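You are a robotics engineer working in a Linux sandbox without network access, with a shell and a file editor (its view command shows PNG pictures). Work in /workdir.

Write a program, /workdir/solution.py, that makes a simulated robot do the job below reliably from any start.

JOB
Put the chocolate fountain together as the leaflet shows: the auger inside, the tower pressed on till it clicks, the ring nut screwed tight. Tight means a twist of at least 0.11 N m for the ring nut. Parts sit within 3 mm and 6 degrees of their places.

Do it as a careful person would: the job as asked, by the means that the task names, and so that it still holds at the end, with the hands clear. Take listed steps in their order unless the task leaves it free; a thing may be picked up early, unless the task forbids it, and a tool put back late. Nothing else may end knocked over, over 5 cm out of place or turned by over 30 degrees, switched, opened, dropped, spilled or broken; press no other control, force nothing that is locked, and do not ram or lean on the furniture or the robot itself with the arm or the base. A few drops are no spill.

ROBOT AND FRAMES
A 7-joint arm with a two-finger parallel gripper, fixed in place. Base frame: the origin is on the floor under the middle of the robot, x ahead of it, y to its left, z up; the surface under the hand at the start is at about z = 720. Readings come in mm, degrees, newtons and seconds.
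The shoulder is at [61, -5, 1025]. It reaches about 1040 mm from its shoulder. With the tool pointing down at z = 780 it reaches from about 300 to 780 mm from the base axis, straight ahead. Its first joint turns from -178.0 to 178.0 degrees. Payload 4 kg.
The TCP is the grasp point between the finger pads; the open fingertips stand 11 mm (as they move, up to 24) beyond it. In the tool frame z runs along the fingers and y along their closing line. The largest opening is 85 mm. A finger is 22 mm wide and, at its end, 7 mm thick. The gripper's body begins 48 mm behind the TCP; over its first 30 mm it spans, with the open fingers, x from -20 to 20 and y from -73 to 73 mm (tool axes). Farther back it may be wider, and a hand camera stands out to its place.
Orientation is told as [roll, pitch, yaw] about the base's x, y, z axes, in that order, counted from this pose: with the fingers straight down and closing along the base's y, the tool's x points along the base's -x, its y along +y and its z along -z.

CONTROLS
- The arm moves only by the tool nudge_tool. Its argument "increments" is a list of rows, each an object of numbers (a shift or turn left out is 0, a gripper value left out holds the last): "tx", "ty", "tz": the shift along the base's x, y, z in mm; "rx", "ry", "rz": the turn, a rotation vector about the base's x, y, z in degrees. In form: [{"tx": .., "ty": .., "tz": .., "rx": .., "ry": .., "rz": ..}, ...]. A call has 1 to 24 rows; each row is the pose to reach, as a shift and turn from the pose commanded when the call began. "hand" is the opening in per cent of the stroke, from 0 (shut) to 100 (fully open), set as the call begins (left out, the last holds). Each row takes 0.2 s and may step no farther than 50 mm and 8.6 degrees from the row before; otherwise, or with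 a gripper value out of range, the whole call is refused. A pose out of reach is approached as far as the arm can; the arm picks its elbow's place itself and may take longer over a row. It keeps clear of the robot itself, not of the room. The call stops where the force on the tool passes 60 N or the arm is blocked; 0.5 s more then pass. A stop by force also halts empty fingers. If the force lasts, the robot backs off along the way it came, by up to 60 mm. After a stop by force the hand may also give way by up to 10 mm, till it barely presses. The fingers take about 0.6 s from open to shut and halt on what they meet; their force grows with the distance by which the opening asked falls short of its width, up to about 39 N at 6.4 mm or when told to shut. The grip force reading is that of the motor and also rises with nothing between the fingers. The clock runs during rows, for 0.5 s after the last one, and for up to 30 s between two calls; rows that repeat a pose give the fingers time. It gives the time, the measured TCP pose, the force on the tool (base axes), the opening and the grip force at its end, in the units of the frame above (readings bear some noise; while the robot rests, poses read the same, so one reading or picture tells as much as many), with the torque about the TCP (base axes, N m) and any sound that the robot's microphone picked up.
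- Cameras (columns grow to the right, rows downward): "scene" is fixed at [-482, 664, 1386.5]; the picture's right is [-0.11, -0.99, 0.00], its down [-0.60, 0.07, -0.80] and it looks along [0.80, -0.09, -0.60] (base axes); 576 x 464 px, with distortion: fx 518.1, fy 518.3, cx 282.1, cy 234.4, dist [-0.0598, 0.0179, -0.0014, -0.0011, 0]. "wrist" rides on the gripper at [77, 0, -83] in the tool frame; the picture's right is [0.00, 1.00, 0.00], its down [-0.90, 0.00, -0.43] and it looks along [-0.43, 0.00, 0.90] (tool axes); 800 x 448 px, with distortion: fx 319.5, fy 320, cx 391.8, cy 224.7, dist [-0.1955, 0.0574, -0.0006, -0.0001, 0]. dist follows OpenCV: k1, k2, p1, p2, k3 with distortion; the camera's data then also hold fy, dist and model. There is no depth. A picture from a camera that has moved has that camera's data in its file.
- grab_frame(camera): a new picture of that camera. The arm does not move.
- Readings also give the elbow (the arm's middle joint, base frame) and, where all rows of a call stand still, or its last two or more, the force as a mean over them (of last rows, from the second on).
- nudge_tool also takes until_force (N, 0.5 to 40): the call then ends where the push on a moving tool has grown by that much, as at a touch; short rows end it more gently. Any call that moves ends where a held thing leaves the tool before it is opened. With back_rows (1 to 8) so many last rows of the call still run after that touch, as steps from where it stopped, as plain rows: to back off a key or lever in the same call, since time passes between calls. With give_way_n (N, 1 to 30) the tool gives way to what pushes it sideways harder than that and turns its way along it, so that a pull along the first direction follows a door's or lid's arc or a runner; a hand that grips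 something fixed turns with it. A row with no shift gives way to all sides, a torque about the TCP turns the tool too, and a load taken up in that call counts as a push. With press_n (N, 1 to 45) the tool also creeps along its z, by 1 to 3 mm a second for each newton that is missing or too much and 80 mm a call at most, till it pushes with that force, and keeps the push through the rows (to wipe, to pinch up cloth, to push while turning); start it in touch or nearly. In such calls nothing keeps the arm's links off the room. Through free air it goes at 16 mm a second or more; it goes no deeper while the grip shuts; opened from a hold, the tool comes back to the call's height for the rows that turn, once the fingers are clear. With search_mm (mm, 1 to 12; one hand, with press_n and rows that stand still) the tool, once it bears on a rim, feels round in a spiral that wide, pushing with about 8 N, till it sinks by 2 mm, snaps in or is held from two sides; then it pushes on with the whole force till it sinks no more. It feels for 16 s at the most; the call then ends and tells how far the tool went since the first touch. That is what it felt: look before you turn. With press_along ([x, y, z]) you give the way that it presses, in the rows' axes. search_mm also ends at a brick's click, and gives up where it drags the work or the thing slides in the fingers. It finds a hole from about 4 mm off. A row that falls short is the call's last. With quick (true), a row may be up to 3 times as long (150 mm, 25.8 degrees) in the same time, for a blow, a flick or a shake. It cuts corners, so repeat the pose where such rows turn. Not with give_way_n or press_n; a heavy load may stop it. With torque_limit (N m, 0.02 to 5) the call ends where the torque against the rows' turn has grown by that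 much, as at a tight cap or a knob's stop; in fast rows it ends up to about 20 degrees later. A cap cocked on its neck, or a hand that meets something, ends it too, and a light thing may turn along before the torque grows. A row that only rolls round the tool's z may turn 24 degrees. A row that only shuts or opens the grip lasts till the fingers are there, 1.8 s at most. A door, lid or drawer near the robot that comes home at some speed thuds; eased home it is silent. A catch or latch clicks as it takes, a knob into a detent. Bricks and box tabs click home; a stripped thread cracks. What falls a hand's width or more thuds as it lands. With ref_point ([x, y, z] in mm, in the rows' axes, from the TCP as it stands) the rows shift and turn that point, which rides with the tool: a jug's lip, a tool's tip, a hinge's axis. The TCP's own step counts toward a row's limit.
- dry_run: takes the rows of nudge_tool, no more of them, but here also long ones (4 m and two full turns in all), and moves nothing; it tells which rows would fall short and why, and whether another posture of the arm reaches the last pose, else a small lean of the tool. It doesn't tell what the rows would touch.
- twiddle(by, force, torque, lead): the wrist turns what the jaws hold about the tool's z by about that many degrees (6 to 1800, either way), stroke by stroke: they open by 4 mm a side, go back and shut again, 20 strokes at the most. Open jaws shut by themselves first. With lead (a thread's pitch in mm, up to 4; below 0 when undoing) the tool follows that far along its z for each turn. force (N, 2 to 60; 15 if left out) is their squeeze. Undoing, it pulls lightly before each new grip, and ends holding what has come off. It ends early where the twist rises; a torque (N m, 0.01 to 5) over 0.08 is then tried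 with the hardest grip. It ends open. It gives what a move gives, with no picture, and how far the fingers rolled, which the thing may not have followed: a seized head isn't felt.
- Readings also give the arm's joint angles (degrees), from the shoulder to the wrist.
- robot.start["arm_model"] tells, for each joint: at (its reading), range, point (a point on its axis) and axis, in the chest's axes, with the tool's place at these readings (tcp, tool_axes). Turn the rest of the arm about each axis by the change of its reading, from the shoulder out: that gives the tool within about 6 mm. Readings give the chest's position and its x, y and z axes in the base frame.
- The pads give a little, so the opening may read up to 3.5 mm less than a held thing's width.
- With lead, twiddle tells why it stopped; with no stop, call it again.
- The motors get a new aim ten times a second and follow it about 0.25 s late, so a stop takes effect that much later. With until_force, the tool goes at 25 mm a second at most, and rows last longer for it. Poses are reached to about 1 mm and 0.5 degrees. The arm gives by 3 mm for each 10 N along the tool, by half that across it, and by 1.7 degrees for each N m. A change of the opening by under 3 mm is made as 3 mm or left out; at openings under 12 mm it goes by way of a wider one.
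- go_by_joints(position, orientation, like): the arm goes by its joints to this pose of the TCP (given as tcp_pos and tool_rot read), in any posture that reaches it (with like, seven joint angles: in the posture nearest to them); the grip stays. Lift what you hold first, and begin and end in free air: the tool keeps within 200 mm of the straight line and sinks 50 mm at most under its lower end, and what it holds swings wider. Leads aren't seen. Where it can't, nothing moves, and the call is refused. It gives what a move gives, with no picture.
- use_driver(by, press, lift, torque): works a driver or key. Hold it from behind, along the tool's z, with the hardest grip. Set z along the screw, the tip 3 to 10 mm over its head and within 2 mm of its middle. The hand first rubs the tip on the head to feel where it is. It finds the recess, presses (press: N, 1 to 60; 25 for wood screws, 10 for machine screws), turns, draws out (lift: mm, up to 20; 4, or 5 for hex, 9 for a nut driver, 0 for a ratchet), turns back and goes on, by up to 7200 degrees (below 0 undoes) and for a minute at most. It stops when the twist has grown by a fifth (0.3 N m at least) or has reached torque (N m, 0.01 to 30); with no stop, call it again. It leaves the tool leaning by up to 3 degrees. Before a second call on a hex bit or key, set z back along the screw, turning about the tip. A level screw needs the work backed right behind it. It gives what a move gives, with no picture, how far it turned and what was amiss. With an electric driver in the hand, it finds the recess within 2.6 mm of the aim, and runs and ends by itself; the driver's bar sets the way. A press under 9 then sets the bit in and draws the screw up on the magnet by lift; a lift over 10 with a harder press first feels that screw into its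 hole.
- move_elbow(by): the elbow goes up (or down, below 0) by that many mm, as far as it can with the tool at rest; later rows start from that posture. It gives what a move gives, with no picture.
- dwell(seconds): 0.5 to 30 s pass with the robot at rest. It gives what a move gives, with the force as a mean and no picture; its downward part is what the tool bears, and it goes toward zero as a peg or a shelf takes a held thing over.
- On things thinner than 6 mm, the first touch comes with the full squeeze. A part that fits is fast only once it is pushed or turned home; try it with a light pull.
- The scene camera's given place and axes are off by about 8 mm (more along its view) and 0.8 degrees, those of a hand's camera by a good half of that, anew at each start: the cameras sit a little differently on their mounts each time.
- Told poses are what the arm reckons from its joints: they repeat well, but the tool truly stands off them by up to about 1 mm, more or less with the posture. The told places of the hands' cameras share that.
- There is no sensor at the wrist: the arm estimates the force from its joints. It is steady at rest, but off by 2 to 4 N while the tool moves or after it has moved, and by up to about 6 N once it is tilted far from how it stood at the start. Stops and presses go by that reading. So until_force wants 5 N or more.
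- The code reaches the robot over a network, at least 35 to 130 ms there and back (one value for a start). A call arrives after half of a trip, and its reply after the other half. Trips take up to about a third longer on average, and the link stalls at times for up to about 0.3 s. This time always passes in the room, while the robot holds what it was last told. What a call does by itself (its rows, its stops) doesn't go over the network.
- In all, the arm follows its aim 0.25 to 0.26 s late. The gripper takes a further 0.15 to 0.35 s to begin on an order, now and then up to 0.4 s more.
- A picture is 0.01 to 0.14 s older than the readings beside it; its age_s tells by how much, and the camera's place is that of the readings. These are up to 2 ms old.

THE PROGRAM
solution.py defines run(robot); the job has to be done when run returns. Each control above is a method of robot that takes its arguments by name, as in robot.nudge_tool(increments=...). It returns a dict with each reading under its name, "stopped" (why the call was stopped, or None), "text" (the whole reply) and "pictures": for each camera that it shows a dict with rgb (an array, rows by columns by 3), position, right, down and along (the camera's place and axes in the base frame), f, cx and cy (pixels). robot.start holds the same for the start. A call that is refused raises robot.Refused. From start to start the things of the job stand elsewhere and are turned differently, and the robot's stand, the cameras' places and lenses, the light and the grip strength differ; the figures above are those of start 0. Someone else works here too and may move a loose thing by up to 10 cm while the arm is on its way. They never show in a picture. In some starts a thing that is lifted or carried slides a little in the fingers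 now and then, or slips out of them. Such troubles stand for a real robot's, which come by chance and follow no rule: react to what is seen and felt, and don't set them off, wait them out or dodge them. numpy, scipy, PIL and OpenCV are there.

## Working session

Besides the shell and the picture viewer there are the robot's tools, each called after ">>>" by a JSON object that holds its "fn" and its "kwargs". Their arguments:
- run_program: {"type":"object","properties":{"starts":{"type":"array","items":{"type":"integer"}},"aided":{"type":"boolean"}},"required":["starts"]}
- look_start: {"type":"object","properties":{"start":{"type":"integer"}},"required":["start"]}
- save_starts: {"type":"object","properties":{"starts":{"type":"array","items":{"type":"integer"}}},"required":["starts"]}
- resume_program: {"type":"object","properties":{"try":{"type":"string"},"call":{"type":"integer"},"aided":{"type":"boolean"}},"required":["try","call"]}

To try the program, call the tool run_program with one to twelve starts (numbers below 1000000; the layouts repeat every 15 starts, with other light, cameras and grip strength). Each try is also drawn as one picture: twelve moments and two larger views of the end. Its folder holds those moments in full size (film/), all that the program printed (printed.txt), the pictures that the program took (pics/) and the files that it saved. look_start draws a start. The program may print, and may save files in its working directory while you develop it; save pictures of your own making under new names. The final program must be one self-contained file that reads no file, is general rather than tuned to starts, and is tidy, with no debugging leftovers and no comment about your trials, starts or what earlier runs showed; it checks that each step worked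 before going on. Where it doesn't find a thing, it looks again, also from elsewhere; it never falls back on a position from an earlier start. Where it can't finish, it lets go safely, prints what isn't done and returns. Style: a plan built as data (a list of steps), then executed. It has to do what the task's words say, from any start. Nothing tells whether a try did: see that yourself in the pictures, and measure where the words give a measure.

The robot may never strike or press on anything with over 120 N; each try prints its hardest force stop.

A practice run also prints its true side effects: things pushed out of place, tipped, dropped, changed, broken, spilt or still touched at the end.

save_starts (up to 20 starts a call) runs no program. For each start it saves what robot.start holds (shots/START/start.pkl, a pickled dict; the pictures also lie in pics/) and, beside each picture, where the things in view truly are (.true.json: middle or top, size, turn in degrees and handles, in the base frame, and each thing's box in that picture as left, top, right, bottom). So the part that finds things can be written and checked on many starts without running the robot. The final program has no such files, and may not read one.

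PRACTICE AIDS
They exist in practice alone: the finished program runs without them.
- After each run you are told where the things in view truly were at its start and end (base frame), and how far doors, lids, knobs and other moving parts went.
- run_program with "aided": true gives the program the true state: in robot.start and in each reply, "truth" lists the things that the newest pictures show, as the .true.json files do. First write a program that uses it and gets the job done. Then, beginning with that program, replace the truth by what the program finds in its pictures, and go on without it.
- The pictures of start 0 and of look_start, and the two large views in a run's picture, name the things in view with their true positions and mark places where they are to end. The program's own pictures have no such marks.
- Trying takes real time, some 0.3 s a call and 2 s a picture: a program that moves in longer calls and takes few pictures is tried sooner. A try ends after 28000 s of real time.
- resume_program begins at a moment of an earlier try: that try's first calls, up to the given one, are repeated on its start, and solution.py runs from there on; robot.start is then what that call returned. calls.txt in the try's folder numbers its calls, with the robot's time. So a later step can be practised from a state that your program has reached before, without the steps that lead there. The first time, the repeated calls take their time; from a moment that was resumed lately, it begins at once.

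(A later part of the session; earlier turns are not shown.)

>>> {"fn": "run_program", "kwargs": {"starts": [15,17,18,19], "aided": true}}

```text
start 15: the program ran to its end; ended at 904 s after 514 calls; force stops 0; side effects: none; picture: runs/020_start15/film.png
truly, at the start (base frame, mm): crown middle [2.0, 691.0, 731.0], turned 21.0 degrees; fountain bowl middle [177.0, 778.0, 745.0], turned -45.0 degrees; auger middle [460.0, 559.0, 787.0], turned -45.0 degrees; large tier middle [421.0, 392.0, 739.0], turned -45.0 degrees; medium tier middle [145.0, 626.0, 739.0], turned -45.0 degrees; small tier middle [265.0, 455.0, 739.0], turned 13.0 degrees; fountain tower middle [544.0, 439.0, 748.0], turned 160.0 degrees; ring nut middle [331.0, 328.0, 734.0], turned -134.0 degrees
truly, at the end (base frame, mm): crown middle [324.0, 635.0, 912.0], turned -42.0 degrees; fountain bowl middle [323.0, 635.0, 797.0], turned -93.0 degrees; auger middle [323.0, 635.0, 847.0], turned -40.0 degrees; large tier middle [324.0, 635.0, 833.0], turned 112.0 degrees; medium tier middle [324.0, 636.0, 859.0], turned -88.0 degrees; small tier middle [324.0, 635.0, 885.0], turned -149.0 degrees; fountain tower middle [323.0, 635.0, 854.0], turned -142.0 degrees; ring nut middle [323.0, 635.0, 924.0], turned -78.0 degrees; fountain base middle [323.0, 635.0, 763.0], turned -45.0 degrees; chocolate fountain kit board middle [290.0, 602.0, 730.0], turned -45.0 degrees; chocolate fountain leaflet middle [437.0, 834.0, 853.0], turned -44.0 degrees
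screw the ring nut tight: the ring nut is not tight yet
screw the ring nut tight: the tower does not click
screw the ring nut tight: the arm was stopped: stopped in row 4: the held thing left the tool; the commanded pose is now the measured one
screw the ring nut tight: the arm was stopped: stopped in row 3: the held thing left the tool; the commanded pose is now the measured one
screw the ring nut tight: the tower does not click
screw the ring nut tight: the arm was stopped: stopped in row 3: the held thing left the tool; the commanded pose is now the measured one
screw the ring nut tight: the arm was stopped: stopped in row 3: the held thing left the tool; the commanded pose is now the measured one
screw the ring nut tight: the arm was stopped: stopped in row 3: the held thing left the tool; the commanded pose is now the measured one
screw the ring nut tight: the tower does not click
screw the ring nut tight: the arm was stopped: stopped in row 4: the held thing left the tool; the commanded pose is now the measured one
Not done: screw the ring nut tight; check the fountain with the hand clear.

start 17: the program ran to its end; ended at 616 s after 291 calls; force stops 0; side effects: none; picture: runs/020_start17/film.png
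truly, at the start (base frame, mm): crown middle [426.0, 480.0, 725.0], turned 155.0 degrees; fountain bowl middle [575.0, 325.0, 745.0], turned -90.0 degrees; auger middle [620.0, -30.0, 787.0], turned -91.0 degrees; large tier middle [429.0, -167.0, 739.0], turned 44.0 degrees; medium tier middle [445.0, 240.0, 739.0], turned -90.0 degrees; small tier middle [426.0, 47.0, 739.0], turned -173.0 degrees; fountain tower middle [590.0, -77.0, 748.0], turned 95.0 degrees; ring nut middle [688.0, -244.0, 731.0], turned -43.0 degrees; fountain base middle [575.0, 120.0, 763.0], turned -90.0 degrees; chocolate fountain kit board middle [530.0, 120.0, 730.0], turned -90.0 degrees
truly, at the end (base frame, mm): crown middle [426.0, 480.0, 725.0], turned 155.0 degrees; fountain bowl middle [575.0, 119.0, 797.0], turned -132.0 degrees; auger middle [579.0, 95.0, 794.0], turned 96.0 degrees; large tier middle [429.0, -167.0, 739.0], turned 44.0 degrees; medium tier middle [445.0, 240.0, 739.0], turned -90.0 degrees; small tier middle [426.0, 47.0, 739.0], turned -173.0 degrees; fountain tower middle [590.0, -77.0, 748.0], turned 95.0 degrees; ring nut middle [688.0, -244.0, 731.0], turned -43.0 degrees; fountain base middle [575.0, 120.0, 763.0], turned -90.0 degrees; chocolate fountain kit board middle [530.0, 120.0, 730.0], turned -90.0 degrees; chocolate fountain leaflet middle [844.0, 44.0, 853.0], turned -91.0 degrees
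stand the auger on the shaft: the auger is not on the fountain
stand the auger on the shaft: the auger is not to be seen
stand the auger on the shaft: the auger is not to be seen
stand the auger on the shaft: the auger is not to be seen
stand the auger on the shaft: the auger is not to be seen
stand the auger on the shaft: the auger is not to be seen
stand the auger on the shaft: the auger is not to be seen
Not done: stand the auger on the shaft; press the tower on over the auger; make sure that the tower has clicked; slide the large tier down the tower; slide the medium tier down the tower; slide the small tier down the tower; put the crown on; make sure that the tower is still clicked; set the ring nut on its thread; screw the ring nut tight; check the fountain with the hand clear.

start 18: the program ran to its end; ended at 206 s after 112 calls; force stops 0; side effects: fountain tower is still touched; picture: runs/020_start18/film.png
truly, at the start (base frame, mm): crown middle [-5.0, 730.0, 731.0], turned -94.0 degrees; fountain bowl middle [141.0, 813.0, 745.0], turned -45.0 degrees; auger middle [424.0, 594.0, 787.0], turned -45.0 degrees; large tier middle [445.0, 405.0, 739.0], turned -161.0 degrees; medium tier middle [110.0, 661.0, 739.0], turned -45.0 degrees; small tier middle [269.0, 453.0, 739.0], turned 110.0 degrees; fountain tower middle [506.0, 563.0, 748.0], turned -55.0 degrees; ring nut middle [385.0, 529.0, 737.0], turned 75.0 degrees; chocolate fountain kit board middle [255.0, 636.0, 730.0], turned -45.0 degrees; fountain base middle [286.0, 668.0, 763.0], turned -45.0 degrees
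truly, at the end (base frame, mm): crown middle [-5.0, 730.0, 731.0], turned -94.0 degrees; fountain bowl middle [286.0, 669.0, 797.0], turned -83.0 degrees; auger middle [286.0, 668.0, 847.0], turned -30.0 degrees; large tier middle [445.0, 405.0, 739.0], turned -161.0 degrees; medium tier middle [110.0, 661.0, 739.0], turned -45.0 degrees; small tier middle [269.0, 453.0, 739.0], turned 110.0 degrees; fountain tower middle [506.0, 562.0, 1027.0], turned -53.0 degrees; ring nut middle [385.0, 529.0, 737.0], turned 75.0 degrees; fountain base middle [286.0, 668.0, 763.0], turned -45.0 degrees; chocolate fountain leaflet middle [516.0, 849.0, 853.0], turned -44.0 degrees; chocolate fountain kit board middle [255.0, 636.0, 730.0], turned -45.0 degrees
press the tower on over the auger: there is no room for the tower
press the tower on over the auger: there is no room for the tower
press the tower on over the auger: there is no room for the tower
press the tower on over the auger: there is no room for the tower
press the tower on over the auger: there is no room for the tower
press the tower on over the auger: there is no room for the tower
press the tower on over the auger: there is no room for the tower
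Not done: press the tower on over the auger; make sure that the tower has clicked; slide the large tier down the tower; slide the medium tier down the tower; slide the small tier down the tower; put the crown on; make sure that the tower is still clicked; set the ring nut on its thread; screw the ring nut tight; check the fountain with the hand clear.

start 19: the program ran to its end; ended at 603 s after 293 calls; force stops 0; side effects: none; picture: runs/020_start19/film.png
truly, at the start (base frame, mm): crown middle [496.0, 509.0, 729.0], turned 110.0 degrees; fountain bowl middle [675.0, 375.0, 745.0], turned -90.0 degrees; auger middle [720.0, 20.0, 787.0], turned -89.0 degrees; large tier middle [526.0, -158.0, 738.0], turned -73.0 degrees; medium tier middle [545.0, 290.0, 739.0], turned -90.0 degrees; small tier middle [497.0, 129.0, 739.0], turned -67.0 degrees; fountain tower middle [768.0, 10.0, 747.0], turned 112.0 degrees; ring nut middle [735.0, -126.0, 737.0], turned 90.0 degrees; fountain base middle [675.0, 170.0, 763.0], turned -90.0 degrees; chocolate fountain kit board middle [630.0, 170.0, 730.0], turned -90.0 degrees
truly, at the end (base frame, mm): crown middle [496.0, 509.0, 729.0], turned 110.0 degrees; fountain bowl middle [675.0, 169.0, 797.0], turned -119.0 degrees; auger middle [677.0, 144.0, 794.0], turned 97.0 degrees; large tier middle [526.0, -158.0, 738.0], turned -73.0 degrees; medium tier middle [545.0, 290.0, 739.0], turned -90.0 degrees; small tier middle [497.0, 129.0, 739.0], turned -67.0 degrees; fountain tower middle [768.0, 10.0, 747.0], turned 112.0 degrees; ring nut middle [735.0, -126.0, 737.0], turned 90.0 degrees; fountain base middle [675.0, 170.0, 763.0], turned -90.0 degrees; chocolate fountain kit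 board middle [630.0, 170.0, 730.0], turned -90.0 degrees; chocolate fountain leaflet middle [940.0, 170.0, 853.0], turned -90.0 degrees
put the bowl on the base: the bowl does not sit right
stand the auger on the shaft: the auger does not sit right
stand the auger on the shaft: the auger is not to be seen
stand the auger on the shaft: the auger is not to be seen
stand the auger on the shaft: the auger is not to be seen
stand the auger on the shaft: the auger is not to be seen
stand the auger on the shaft: the auger is not to be seen
stand the auger on the shaft: the auger is not to be seen
Not done: stand the auger on the shaft; press the tower on over the auger; make sure that the tower has clicked; slide the large tier down the tower; slide the medium tier down the tower; slide the small tier down the tower; put the crown on; make sure that the tower is still clicked; set the ring nut on its thread; screw the ring nut tight; check the fountain with the hand clear.
```

```bash
cd /workdir; for s in 17 19; do echo == $s; grep -v SEARCHED runs/020_start$s/log.txt | cut -c1-170 | head -42; done
```

```text
== 17
[30 p8 87s] TAKE bowl cost 24 lean 25 open 30 [ 52.  65.   0.  55.  25.  72. -32.]
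[34 p9 94s]   close look [-0.6 -0.2 -0. ] 0.1deg ERR [ 0.8 -1.2  0.7] tilt 0/0
[41 p10 103s]   grip [-3.1  1.2  0.7] 1.5deg sup 0.74 at [ -2.1 202.7  32.6] tilt 2.1 ERR [ 0.6 -1.3  1.1] tilt 2/2
[41 p10 103s]   gap 5.3
[45 p11 109s]   grip [ 0.4 -0.   0.8] 0.3deg sup 0.77 at [ 1.8  0.8 92.1] tilt 0.4 ERR [ 0.2 -1.   0.5] tilt 0/0
[48 p11 113s]   lower [ 0.2  0.2 92.3] -> [ 0.7 -0.5 64.3] F [ 0.6 -0.8 -0.6]
[50 p12 114s]   grip [-0.1 -0.3 -0.1] 0.1deg sup 0.76 at [ 1.5  0.3 65.1] tilt 0.4 ERR [ 0.3 -0.8  0.7] tilt 0/0
[55 p12 119s] nudge_tool heard None | stopped in row 6: TOUCH [593.8, 205.3, 823.3] [-0.8, -1.4, 0.8] 5.3 
[55 p12 119s]   lower [-0.4 -0.1 65.1] -> [ 0.1  0.  60.3] F [-0.8 -1.4  0.8]
[58 p13 121s]   grip [ 0.1  0.2 -0.6] 0.3deg sup 0.75 at [ 0.3 -0.3 66. ] tilt 0.6 ERR [ 0.9 -1.1  0.5] tilt 1/1
[64 p13 128s] nudge_tool heard None | stopped in row 9: TOUCH [594.1, 206.1, 817.2] [0.9, 0.9, 2.2] 5.3 
[64 p13 128s]   lower [ 0.1  1.  66. ] -> [ 0.4  1.2 53.6] F [0.9 0.9 2.2]
[68 p14 133s]   SEAT bowl ('[1.1 0.4 1.9] 0.1deg', '0.77') ERR [ 0.3 -0.9  0.7] tilt 0/0 ERR [-0.7 -2.3 -1.2] tilt 0/0
[71 p15 137s] TAKE auger cost 0 lean 0 open 37 [-3. 44.  0. 77.  0. 58.  3.]
[75 p16 144s]   close look [0.1 0.1 0. ] 0.3deg ERR [ 1.5 -1.2  0.4] tilt 0/0
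[83 p17 154s]   grip [-0.3  0.  -0. ] 1.0deg sup 0.65 at [  45.2 -149.    34.3] tilt 0.9 ERR [ 0.6 -1.   0.5] tilt 1/1
[83 p17 154s]   gap 20.8
[88 p18 160s]   grip [-92.1   0.8 -26.9] 47.0deg sup 0.76 at [-90.9 -16.1 127.6] tilt 47.2 ERR [-46.   -8.9   8.5] tilt 47/0
[95 p19 168s]   grip [ 0.2 -0.   0.2] 0.3deg sup 0.67 at [  1.6   0.4 100.1] tilt 0.6 ERR [-36.1  -7.1 -28.2] tilt 1/47
[98 p19 172s]   lower [ 0.1 -0.4 99.8] -> [-0.4 -0.1 81.4] F [-1.3 -2.2 -1. ]
[100 p20 172s]   grip [-5.4 -4.7 -5.9] 3.9deg sup 0.71 at [-8.8  3.  81.8] tilt 3.8 ERR [-43.4  -8.1 -28.7] tilt 4/47
[103 p21 175s]   grip [-3.8 -4.9 -4.7] 2.0deg sup 0.88 at [-6.8  4.7 82.1] tilt 2.2 ERR [-48.1  -7.1 -29.4] tilt 2/48
[105 p21 180s]   lower [ 0.5 -0.1 82.2] -> [-0.4 -0.8 52.4] F [-0.6 -3.  -1.8]
[109 p22 185s]   SEAT auger None  ERR [ 0.  -2.2  0.7] tilt 0/0
[109 p22 185s] >>> stand the auger on the shaft: the auger is not on the fountain
[139 p31 247s] >>> stand the auger on the shaft: the auger is not to be seen
[169 p40 317s] >>> stand the auger on the shaft: the auger is not to be seen
[199 p49 389s] >>> stand the auger on the shaft: the auger is not to be seen
[229 p58 459s] >>> stand the auger on the shaft: the auger is not to be seen
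[259 p67 529s] >>> stand the auger on the shaft: the auger is not to be seen
[289 p76 602s] >>> stand the auger on the shaft: the auger is not to be seen
[291 p76 616s] >>> Not done: stand the auger on the shaft; press the tower on over the auger; make sure that the tower has clicked; slide the large tier down the tower; s
[291 p76 616s] CPU 156 s
== 19
[30 p8 89s] TAKE bowl cost 24 lean 25 open 30 [ 49.  74.   0.  34.  26.  75. -11.]
[34 p9 95s]   close look [-0.3 -0.2 -0. ] 0.2deg ERR [0.4 0.5 0.8] tilt 0/0
[40 p10 104s]   grip [0.2 1.2 0.6] 0.2deg sup 0.75 at [  1.2 204.   33.9] tilt 0.3 ERR [0.4 0.8 0.5] tilt 0/0
[40 p10 104s]   gap 7.0
[44 p11 108s]   grip [-0.1 -0.4 -0.3] 0.1deg sup 0.81 at [-0.3  1.4 94.1] tilt 0.1 ERR [0.3 0.3 1. ] tilt 0/0
[48 p11 113s]   lower [ 0.2 -0.  92.5] -> [-0.  -0.3 65.3] F [-0.1  0.9 -1.5]
[50 p12 114s]   grip [ 0.  0. -0.] 0.0deg sup 0.78 at [ 0.9  1.2 65.5] tilt 0.3 ERR [0.5 0.6 0.3] tilt 0/0
[53 p12 118s] nudge_tool heard None | stopped in row 7: TOUCH [651.5, 254.5, 824.7] [-1.7, 1.8, -0.9] 6.7 
[53 p12 118s]   lower [-0.1  0.3 64.9] -> [ 0.3 -0.2 60.8] F [-1.7  1.8 -0.9]
[56 p13 120s]   grip [-0.5  0.2 -0.2] 0.3deg sup 0.80 at [-0.4  0.1 64.6] tilt 0.4 ERR [0.5 0.  1.1] tilt 0/1
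[62 p13 126s] nudge_tool heard None | stopped in row 6: TOUCH [653.9, 254.6, 825.3] [1.6, -0.1, -0.2] 6.7 
[62 p13 126s]   lower [-0.   0.2 64.7] -> [ 0.5  0.6 61. ] F [ 1.6 -0.1 -0.2]
[65 p14 128s]   grip [-0.  -0.1 -0.2] 0.1deg sup 0.80 at [ 2.   1.5 65.2] tilt 0.2 ERR [0.3 0.8 1.3] tilt 0/0
[71 p14 135s] nudge_tool heard None | stopped in row 8: TOUCH [651.8, 255.8, 818.4] [-0.8, 2.4, -0.6] 7.0 
[71 p14 135s]   lower [ 0.2 -0.1 64.4] -> [ 0.4  1.7 53.7] F [-0.8  2.4 -0.6]
[75 p15 140s]   SEAT bowl ('[0.6 3.3 0.9] 0.1deg', '0.84') ERR [-0.2  0.9  0.4] tilt 0/0 ERR [-0.8 -3.4 -0.6] tilt 0/0
[75 p15 140s] >>> put the bowl on the base: the bowl does not sit right
[82 p17 148s] TAKE auger cost 0 lean 0 open 37 [ 2. 58.  0. 47.  0. 74. -2.]
[86 p18 154s]   close look [0.  0.1 0. ] 0.4deg ERR [0.7 0.5 0.2] tilt 0/0
[92 p19 164s]   grip [-0.2  0.7 -0. ] 0.4deg sup 0.71 at [  44.7 -149.2   34.2] tilt 0.2 ERR [-0.  -0.3 -0.4] tilt 0/0
[92 p19 164s]   gap 20.8
[97 p20 171s]   grip [-70.7   8.7  -5.1] 34.7deg sup 0.78 at [-68.6 -21.  105.5] tilt 34.7 ERR [-34.9  -9.8  -4.9] tilt 35/0
[104 p21 178s]   grip [ 0.2 -0.4  0.2] 0.3deg sup 0.70 at [ 1.5  0.5 98.8] tilt 0.1 ERR [-25.   -7.2 -24.6] tilt 0/35
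[110 p21 184s]   lower [ -0.3   0.4 100.2] -> [ 0.1 -0.5 81.6] F [ 0.9  1.2 -2. ]
[112 p22 185s]   grip [-0.2  0.  -0.1] 0.0deg sup 0.71 at [ 0.2 -0.4 81.9] tilt 0.3 ERR [-24.6  -7.9 -25.5] tilt 0/35
[113 p22 189s]   lower [ 0.2 -0.4 81.9] -> [-0.5  0.1 52.7] F [ 1.1  2.  -1.3]
[117 p23 194s]   SEAT auger ('[-7.4  5.4  0.3] 6.0deg', '0.47') ERR [-6.8 25.1 53.7] tilt 6/91 ERR [-0.1 -0.6  0.7] tilt 0/0
[117 p23 194s] >>> stand the auger on the shaft: the auger does not sit right
[146 p32 251s] >>> stand the auger on the shaft: the auger is not to be seen
[175 p41 319s] >>> stand the auger on the shaft: the auger is not to be seen
[204 p50 386s] >>> stand the auger on the shaft: the auger is not to be seen
[233 p59 453s] >>> stand the auger on the shaft: the auger is not to be seen
[262 p68 520s] >>> stand the auger on the shaft: the auger is not to be seen
[291 p77 588s] >>> stand the auger on the shaft: the auger is not to be seen
[293 p77 603s] >>> Not done: stand the auger on the shaft; press the tower on over the auger; make sure that the tower has clicked; slide the large tier down the tower; s
[293 p77 603s] CPU 155 s
```

```bash
cd /workdir; sed -n '/TAKE ring nut/,$p' runs/020_start15/log.txt | cut -c1-190 | head -60
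```

```text
[313 p53 515s] TAKE ring nut cost 27 lean 6 open 56 [ 47.  40.   0. 114. -12.  23. 159.]
[318 p54 530s]   close look [0.8 1.2 0.2] 1.5deg ERR [1.1 0.5 1.1] tilt 11/11
[326 p55 541s]   grip [-0.  -0.  -0.4] 0.5deg sup 0.73 at [  10.  -303.8   33.4] tilt 11.0 ERR [1.  0.4 0.1] tilt 11/10
[326 p55 541s]   gap 39.9
[332 p56 555s]   grip [ 1.4  0.3 -0. ] 0.4deg sup 0.70 at [  1.    1.1 217.6] tilt 0.6 ERR [ 1.3 -0.1  1. ] tilt 1/1
[335 p56 559s]   lower [ -0.   -0.1 217.5] -> [  0.3   0.2 204.3] F [-0.7  0.1  3. ]
[337 p57 560s]   grip [-0.2  0.2  0.2] 0.6deg sup 0.69 at [  0.4   0.  204.5] tilt 0.4 ERR [ 0.9 -0.5 -0. ] tilt 0/0
[343 p57 567s] nudge_tool heard pop |  [321.7, 631.1, 947.4] [-0.3, -0.3, 3.8] 39.9 
[343 p57 567s]   lower [  0.7   0.6 204.9] -> [  0.2  -0.5 189.2] F [-0.3 -0.3  3.8]
[344 p57 569s] nudge_tool heard snap |  [321.2, 631.8, 945.6] [0.3, 0.0, 3.0] 55.9 
[347 p58 572s]   SEAT ring nut ('[-0.1 -0.6 -0.7] 0.4deg', '0.65') ERR [ 1.8 -0.3  0.3] tilt 0/0 ERR [1.9 0.3 1. ] tilt 0/0
[355 p59 595s] twiddle heard None |  [322.9, 633.5, 944.4] [-2.1, 0.5, 1.9] 58.9 180.0
[357 p59 614s] twiddle heard None |  [322.6, 633.3, 943.9] [-1.1, 1.2, 2.2] 58.9 180.0
[359 p59 633s] twiddle heard pop |  [322.7, 632.1, 944.6] [-1.4, 2.9, 0.7] 58.9 180.0
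[362 p60 636s]   SEAT ring nut ('[-0.7  0.  -2.9] 0.5deg', '0.74') ERR [ 0.9 -0.   1. ] tilt 1/0 ERR [ 1.6 -0.1  1. ] tilt 0/0
[362 p60 636s] >>> screw the ring nut tight: the ring nut is not tight yet
[372 p61 663s] nudge_tool heard None | stopped in row 7: TOUCH [323.9, 632.5, 959.4] [-1.9, 0.2, 3.2] 28.5 
[375 p61 670s] nudge_tool heard None | stopped in row 6: the held thing left the tool [323.7, 633.0, 960.0] [-1.1, 0.1, 5.2] 24.3 
[376 p61 672s] >>> screw the ring nut tight: the tower does not click
[385 p62 685s] nudge_tool heard None | stopped in row 7: TOUCH [323.7, 633.9, 959.1] [-2.1, -0.9, 3.2] 28.5 
[393 p62 698s] nudge_tool heard None | stopped in row 4: the held thing left the tool [324.0, 633.0, 966.7] [-1.8, 1.7, 0.9] 28.5 
[393 p62 698s] >>> screw the ring nut tight: the arm was stopped: stopped in row 4: the held thing left the tool; the commanded pose is now the measured one
[402 p63 718s] nudge_tool heard None | stopped in row 8: TOUCH [324.3, 633.4, 959.4] [-1.5, 1.1, 2.8] 28.5 
[410 p63 730s] nudge_tool heard None | stopped in row 3: the held thing left the tool [324.6, 633.2, 965.9] [-0.9, 0.2, 3.5] 27.7 
[410 p63 730s] >>> screw the ring nut tight: the arm was stopped: stopped in row 3: the held thing left the tool; the commanded pose is now the measured one
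[419 p64 744s] nudge_tool heard None | stopped in row 8: TOUCH [324.2, 633.9, 959.6] [-0.4, 0.0, 3.5] 28.5 
[426 p64 755s] nudge_tool heard None | stopped in row 2: the held thing left the tool [323.9, 633.9, 959.5] [-2.5, -0.8, 3.8] 25.1 
[427 p64 757s] >>> screw the ring nut tight: the tower does not click
[436 p65 774s] nudge_tool heard None | stopped in row 9: TOUCH [324.3, 633.8, 959.3] [-1.3, 0.7, 1.9] 28.1 
[444 p65 786s] nudge_tool heard None | stopped in row 3: the held thing left the tool [324.6, 634.1, 967.0] [0.9, 0.3, 2.8] 28.5 
[444 p65 786s] >>> screw the ring nut tight: the arm was stopped: stopped in row 3: the held thing left the tool; the commanded pose is now the measured one
[453 p66 804s] nudge_tool heard None | stopped in row 8: TOUCH [324.9, 635.3, 959.2] [-0.5, -0.2, 3.8] 28.5 
[461 p66 817s] nudge_tool heard None | stopped in row 3: the held thing left the tool [324.5, 635.1, 967.2] [-1.1, 2.4, 1.2] 27.7 
[461 p66 817s] >>> screw the ring nut tight: the arm was stopped: stopped in row 3: the held thing left the tool; the commanded pose is now the measured one
[471 p67 831s] nudge_tool heard None | stopped in row 8: TOUCH [325.2, 635.3, 959.4] [-2.7, -0.2, 3.0] 28.1 
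[479 p67 844s] nudge_tool heard None | stopped in row 3: the held thing left the tool [324.8, 635.3, 967.9] [-1.9, -0.5, 1.6] 27.7 
[479 p67 844s] >>> screw the ring nut tight: the arm was stopped: stopped in row 3: the held thing left the tool; the commanded pose is now the measured one
[489 p68 857s] nudge_tool heard None | stopped in row 7: TOUCH [325.1, 635.0, 959.6] [-1.2, 0.2, 2.9] 27.7 
[493 p68 865s] nudge_tool heard None | stopped in row 3: the held thing left the tool [323.9, 634.6, 959.2] [-1.7, -1.6, 4.6] 28.5 
[494 p68 866s] >>> screw the ring nut tight: the tower does not click
[503 p69 879s] nudge_tool heard None | stopped in row 6: TOUCH [324.7, 635.7, 959.3] [-1.8, 1.3, 1.8] 28.5 
[511 p69 892s] nudge_tool heard None | stopped in row 4: the held thing left the tool [325.2, 635.6, 969.2] [-1.8, 0.3, 1.5] 28.9 
[511 p69 892s] >>> screw the ring nut tight: the arm was stopped: stopped in row 4: the held thing left the tool; the commanded pose is now the measured one
[514 p69 904s] >>> Not done: screw the ring nut tight; check the fountain with the hand clear.
[514 p69 904s] CPU 76 s
```

```bash
cd /workdir; wc -l dev/src/*.py; cat dev/src/a_base.py dev/src/b_shapes.py
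```

```text
  108 dev/src/a_base.py
  166 dev/src/b_shapes.py
  187 dev/src/c_vision.py
  151 dev/src/d_hand.py
   74 dev/src/e_arm.py
  179 dev/src/f_find.py
  107 dev/src/g_grips.py
  532 dev/src/h_job.py
 1504 total
"""Assembles the chocolate fountain: bowl, auger, tower, three tiers, crown and ring nut.

Every part is a body of revolution. Its outline is fitted to the edges in the wrist camera's pictures,
on the table, in the fingers and on the fountain. Lengths are in mm, angles in degrees, forces in N.
"""
import re
from contextlib import suppress
from copy import copy
from dataclasses import dataclass, replace
from functools import lru_cache
from itertools import islice, product

import cv2
import numpy as np
from scipy.spatial import ConvexHull
from scipy.spatial.transform import Rotation


class Trouble(Exception):
    """A step did not go as planned."""


# ---------------------------------------------------------------- geometry

EX, EY, UP = np.eye(3)


def unit(v):
    return v / (np.linalg.norm(v, axis=-1, keepdims=True) + 1e-12)


def turn(vector):
    return Rotation.from_rotvec(np.asarray(vector, float), degrees=True).as_matrix()


def turn_of(matrix):
    return Rotation.from_matrix(matrix).as_rotvec(degrees=True)


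def spin(angle, axis=2):
    """The turn about one of the coordinate axes."""
    c, s = np.cos(np.radians(angle)), np.sin(np.radians(angle))
    i, j = (axis + 1) % 3, (axis + 2) % 3
    matrix = np.eye(3)
    matrix[i, i], matrix[i, j], matrix[j, i], matrix[j, j] = c, -s, s, c
    return matrix


def angle_between(a, b):
    return float(np.degrees(np.arccos(np.clip(unit(a) @ unit(b), -1, 1))))


def swing(a, b):
    """The shortest turn that takes direction a to direction b."""
    return turn(unit(np.cross(a, b)) * angle_between(a, b))


def bearing(v):
    return float(np.degrees(np.arctan2(v[1], v[0])))


def wrapped(angle):
    return (angle + 180) % 360 - 180


def grid(*axes):
    return np.stack(np.meshgrid(*axes, indexing="ij"), -1).reshape(-1, len(axes)).astype(float)


def steps_within(reach, step):
    return np.arange(-int(reach / step), int(reach / step) + 1) * float(step)


class Pose:
    """A rigid placement. A part's pose has its origin in the middle of its foot and z along its axis."""

    def __init__(self, p=(0, 0, 0), R=None):
        self.p = np.array(p, float)
        self.R = np.eye(3) if R is None else np.array(R, float)

    def __matmul__(self, other):
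        return Pose(self.p + self.R @ other.p, self.R @ other.R)

    @property
    def axis(self):
        return self.R[:, 2]

    @property
    def tilt(self):
        return angle_between(self.axis, UP)

    def inverse(self):
        return Pose(-self.p @ self.R, self.R.T)

    def outer(self, points):
        return points @ self.R.T + self.p

    def inner(self, points):
        return (points - self.p) @ self.R

    def at(self, height):
        return self.p + height * self.axis

    def shifted(self, by):
        return Pose(self.p + by, self.R)

    def turned(self, rotation, about):
        return Pose(about + rotation @ (self.p - about), rotation @ self.R)


# ---------------------------------------------------------------- the kit

TABLE_Z, BOARD_Z = 720.0, 726.0


class Round:
    """A body of revolution: its half section, the rims and walls that show as edges, and the ledges.

    A ledge is a rim that shows only from above.
    """

    CELL, BORDER = 0.5, 30

    def __init__(self, section, rims, walls=(), ledges=()):
        self.section = np.array(section, float)
        self.rims, self.walls, self.ledges = rims, walls, ledges
        self.radius, self.height = self.section.max(0)
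        self.middle = np.array([0, 0, self.height / 2])
        self.reach = float(np.hypot(self.radius, self.height / 2))
        size = np.array([self.height + 2 * self.BORDER, self.radius + self.BORDER]) / self.CELL
        solid = np.zeros(size.astype(int) + 1, np.uint8)
        corners = np.round((self.section + [0, self.BORDER]) / self.CELL * 16).astype(np.int32)
        cv2.fillPoly(solid, [corners], 1, shift=4)
        outside = cv2.distanceTransform(1 - solid, cv2.DIST_L2, 5)
        inside = cv2.distanceTransform(solid, cv2.DIST_L2, 5)
        self.field = (outside - np.maximum(inside - 1, 0)) * self.CELL
        self.skin = self._skin()

    def _skin(self):
        points = []
        for a, b in zip(self.section, np.roll(self.section, -1, 0)):
            count = int(np.linalg.norm(b - a) / 9) + 1
            for r, z in a + (b - a) * (np.arange(count) / count)[:, None]:
                points.append(r * self._around(int(r * 0.3) + 10) + z * UP)
        return np.vstack(points)

    @staticmethod
    def _around(count):
        angles = (np.arange(count) + 0.5) * 2 * np.pi / count
        return np.c_[np.cos(angles), np.sin(angles), np.zeros(count)]

    def distance(self, points):
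        """Signed distance from the surface, for points in the part's own frame."""
        r, z = np.hypot(points[..., 0], points[..., 1]), points[..., 2]
        near_r = np.minimum(r, self.radius + self.BORDER - 1)
        near_z = np.clip(z, -self.BORDER, self.height + self.BORDER - 1)
        rows, columns = (near_z + self.BORDER) / self.CELL + 0.5, near_r / self.CELL + 0.5
        return self.field[rows.astype(int), columns.astype(int)] + np.hypot(r - near_r, z - near_z)

    def edges(self, eye, spacing):
        """Points on the rims and on the walls' outlines as seen from eye, with their tangents."""
        points, tangents = [], []
        for r, z in self.rims + [(r, z) for r, z in self.ledges if eye[2] - z > 0.35 * np.hypot(eye[0], eye[1])]:
            around = self._around(int(np.clip(2 * np.pi * r / spacing, 14, 240 / spacing)))
            points.append(r * around + z * UP)
            tangents.append(np.cross(UP, around))
        for r0, z0, r1, z1 in self.walls:
            cosine = (r0 + (r1 - r0) * (eye[2] - z0) / (z1 - z0)) / (np.hypot(eye[0], eye[1]) + 1e-6)
            count = int(abs(z1 - z0) / spacing) + 1
            for side in (-1, 1) if abs(cosine) < 0.97 else ():
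                out = spin(bearing(eye) + side * np.degrees(np.arccos(cosine)))[:, 0]
                a, b = r0 * out + z0 * UP, r1 * out + z1 * UP
                points.append(a + (b - a) * ((np.arange(count) + 0.5) / count)[:, None])
                tangents.append(np.tile(unit(b - a), (count, 1)))
        return np.vstack(points), np.vstack(tangents)

    def hides(self, points, eye):
        """Which of the points this body hides from eye."""
        rays = unit(eye - points)
        nearest = ((self.middle - points) * rays).sum(1)
        crossing = np.linalg.norm(points + nearest[:, None] * rays - self.middle, axis=1) < self.reach
        hidden = np.zeros(len(points), bool)
        if crossing.any():
            depths = np.maximum(nearest[crossing, None] + steps_within(self.reach, 1.6), 1.0)
            along = points[crossing, None] + depths[..., None] * rays[crossing, None]
            hidden[crossing] = self.distance(along).min(1) < -0.3
        return hidden


class Block:
    """A convex body between two four-cornered faces, with the lines that show on it as edges."""

    def __init__(self, near, far, lines=(), spacing=5.0):
        self.corners = np.array([near, far], float).reshape(2, 2, 2, 3)
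        flat = self.corners.reshape(-1, 3)
        self.planes = np.unique(ConvexHull(flat).equations.round(5), axis=0)
        self.lines = np.array(lines, float)
        self.middle = flat.mean(0)
        self.reach = float(np.linalg.norm(flat - self.middle, axis=1).max())
        lengths = [np.linalg.norm(np.diff(self.corners, axis=k), axis=-1).max() for k in range(3)]
        shares = grid(*[np.linspace(0, 1, int(length / spacing) + 2) for length in lengths])
        shares = shares[(shares % 1 == 0).any(1)]
        self.skin = np.einsum("ni,nj,nk,ijkd->nd", *[np.c_[1 - share, share] for share in shares.T], self.corners)

    def distance(self, points):
        return (points @ self.planes[:, :3].T + self.planes[:, 3]).max(-1)

    def edges(self, eye, spacing):
        points, tangents = [], []
        for a, b in self.lines:
            count = int(np.linalg.norm(b - a) / (3 * spacing)) + 1
            points.append(a + (b - a) * ((np.arange(count) + 0.5) / count)[:, None])
            tangents.append(np.tile(unit(b - a), (count, 1)))
        return np.vstack(points), np.vstack(tangents)

    def hides(self, points, eye):
        here = points @ self.planes[:, :3].T + self.planes[:, 3] + 0.3
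        there = eye @ self.planes[:, :3].T + self.planes[:, 3] + 0.3
        crossing = here / np.where(here == there, -1e-9, here - there)
        enters = np.where(there < here, crossing, 0).max(1)
        leaves = np.where(there < here, 1, crossing).min(1)
        return np.maximum(enters, 0) < np.minimum(leaves, 1)


def face(x0, x1, y0, y1, z):
    return [(x0, y0, z), (x0, y1, z), (x1, y0, z), (x1, y1, z)]


def border(corners):
    return [(corners[i], corners[j]) for i, j in ((0, 1), (1, 3), (3, 2), (2, 0))]


def leaflet_shape():
    """A card that leans back on its stand. The origin is under the middle of its front edge."""
    def on_card(across, up):
        return up * np.sin(np.radians(30)), across, up * np.cos(np.radians(30))

    back, _, top = on_card(0, 305)
    card = [on_card(across, up) for up in (0, 305) for across in (-210, 210)]
    return Block(face(0, 193, -210, 210, 0), face(back, back + 3, -210, 210, top), border(card), 30)


def tier_shape(radius, bore):
    collar, bend = bore + 3.75, 0.75 * radius
    section = [(bore, 13), (bore + 2, 11), (bend - 2, 8), (radius - 3, 0), (radius, 0), (radius, 2), (bend, 11),
               (collar, 17), (collar, 27), (bore, 27)]
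    return Round(section, [(bore, 27), (collar, 27), (bend, 11), (radius, 2), (bore + 0.2, 13)])


BOARD_TOP = face(-150, 150, -320, 320, 0)
TOWER_STEPS = [(25.5, 0, 6), (23.3, 6, 52), (21.3, 52, 78), (19.3, 78, 104), (17.3, 104, 126), (15.2, 126, 146)]

SHAPES = {
    "base": Round([(0, 0), (72, 0), (72, 6), (62.5, 50), (60, 52), (20.3, 52), (20.3, 58.5), (18.8, 60), (3.5, 60),
                   (3.5, 74), (0, 74)], [(20.5, 58.5), (62.5, 50)], [(72, 6, 62.5, 50)]),
    "bowl": Round([(21.3, 0), (64, 0), (88, 26.5), (88, 38), (85, 38), (85, 28), (63.2, 3), (21.3, 3)],
                  [(88, 38), (84.8, 38), (84.8, 28.2), (63.2, 3), (21, 3)]),
    "auger": Round([(4, 0), (10.5, 0), (10.5, 122), (0, 122), (0, 15), (4, 15)],
                   [(6.2, 122), (10.5, 17), (10.5, 0)], [(10.6, 0, 10.6, 108)]),
    "tower": Round([(12, 8), (20.5, 6), (22, 0)] + [(r, z) for r, *ends in TOWER_STEPS for z in ends] + [(12, 146)],
                   [(25.5, 0), (15.2, 146), (12, 146)], [(r, z0, r, z1) for r, z0, z1 in TOWER_STEPS],
                   [(r, z) for r, _, z in TOWER_STEPS[:-1]]),
    "large tier": tier_shape(66, 21.75),
    "medium tier": tier_shape(53, 19.75),
    "small tier": tier_shape(41, 17.75),
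    "crown": Round([(16, 0), (27, 0), (28.5, 4), (28.5, 10), (25.5, 10), (24.5, 3), (16, 3)],
                   [(16, 3), (25.5, 10), (28.5, 10)]),
    "ring nut": Round([(16, 0), (20, 0), (20, 22), (16, 22)], [(20, 22), (16, 22), (20, 0), (16, 0)],
                      [(20, 0, 20, 22)]),
    "peg": Round([(0, 0), (10, 0), (10, 14), (0, 14)], [(10, 14)]),
    "pin": Round([(0, 0), (3, 0), (3, 12), (0, 12)], [(3, 12)]),
    "board": Block(face(-150, 150, -320, 320, -6), BOARD_TOP, border(BOARD_TOP), 100),
    "leaflet": leaflet_shape(),
}
```

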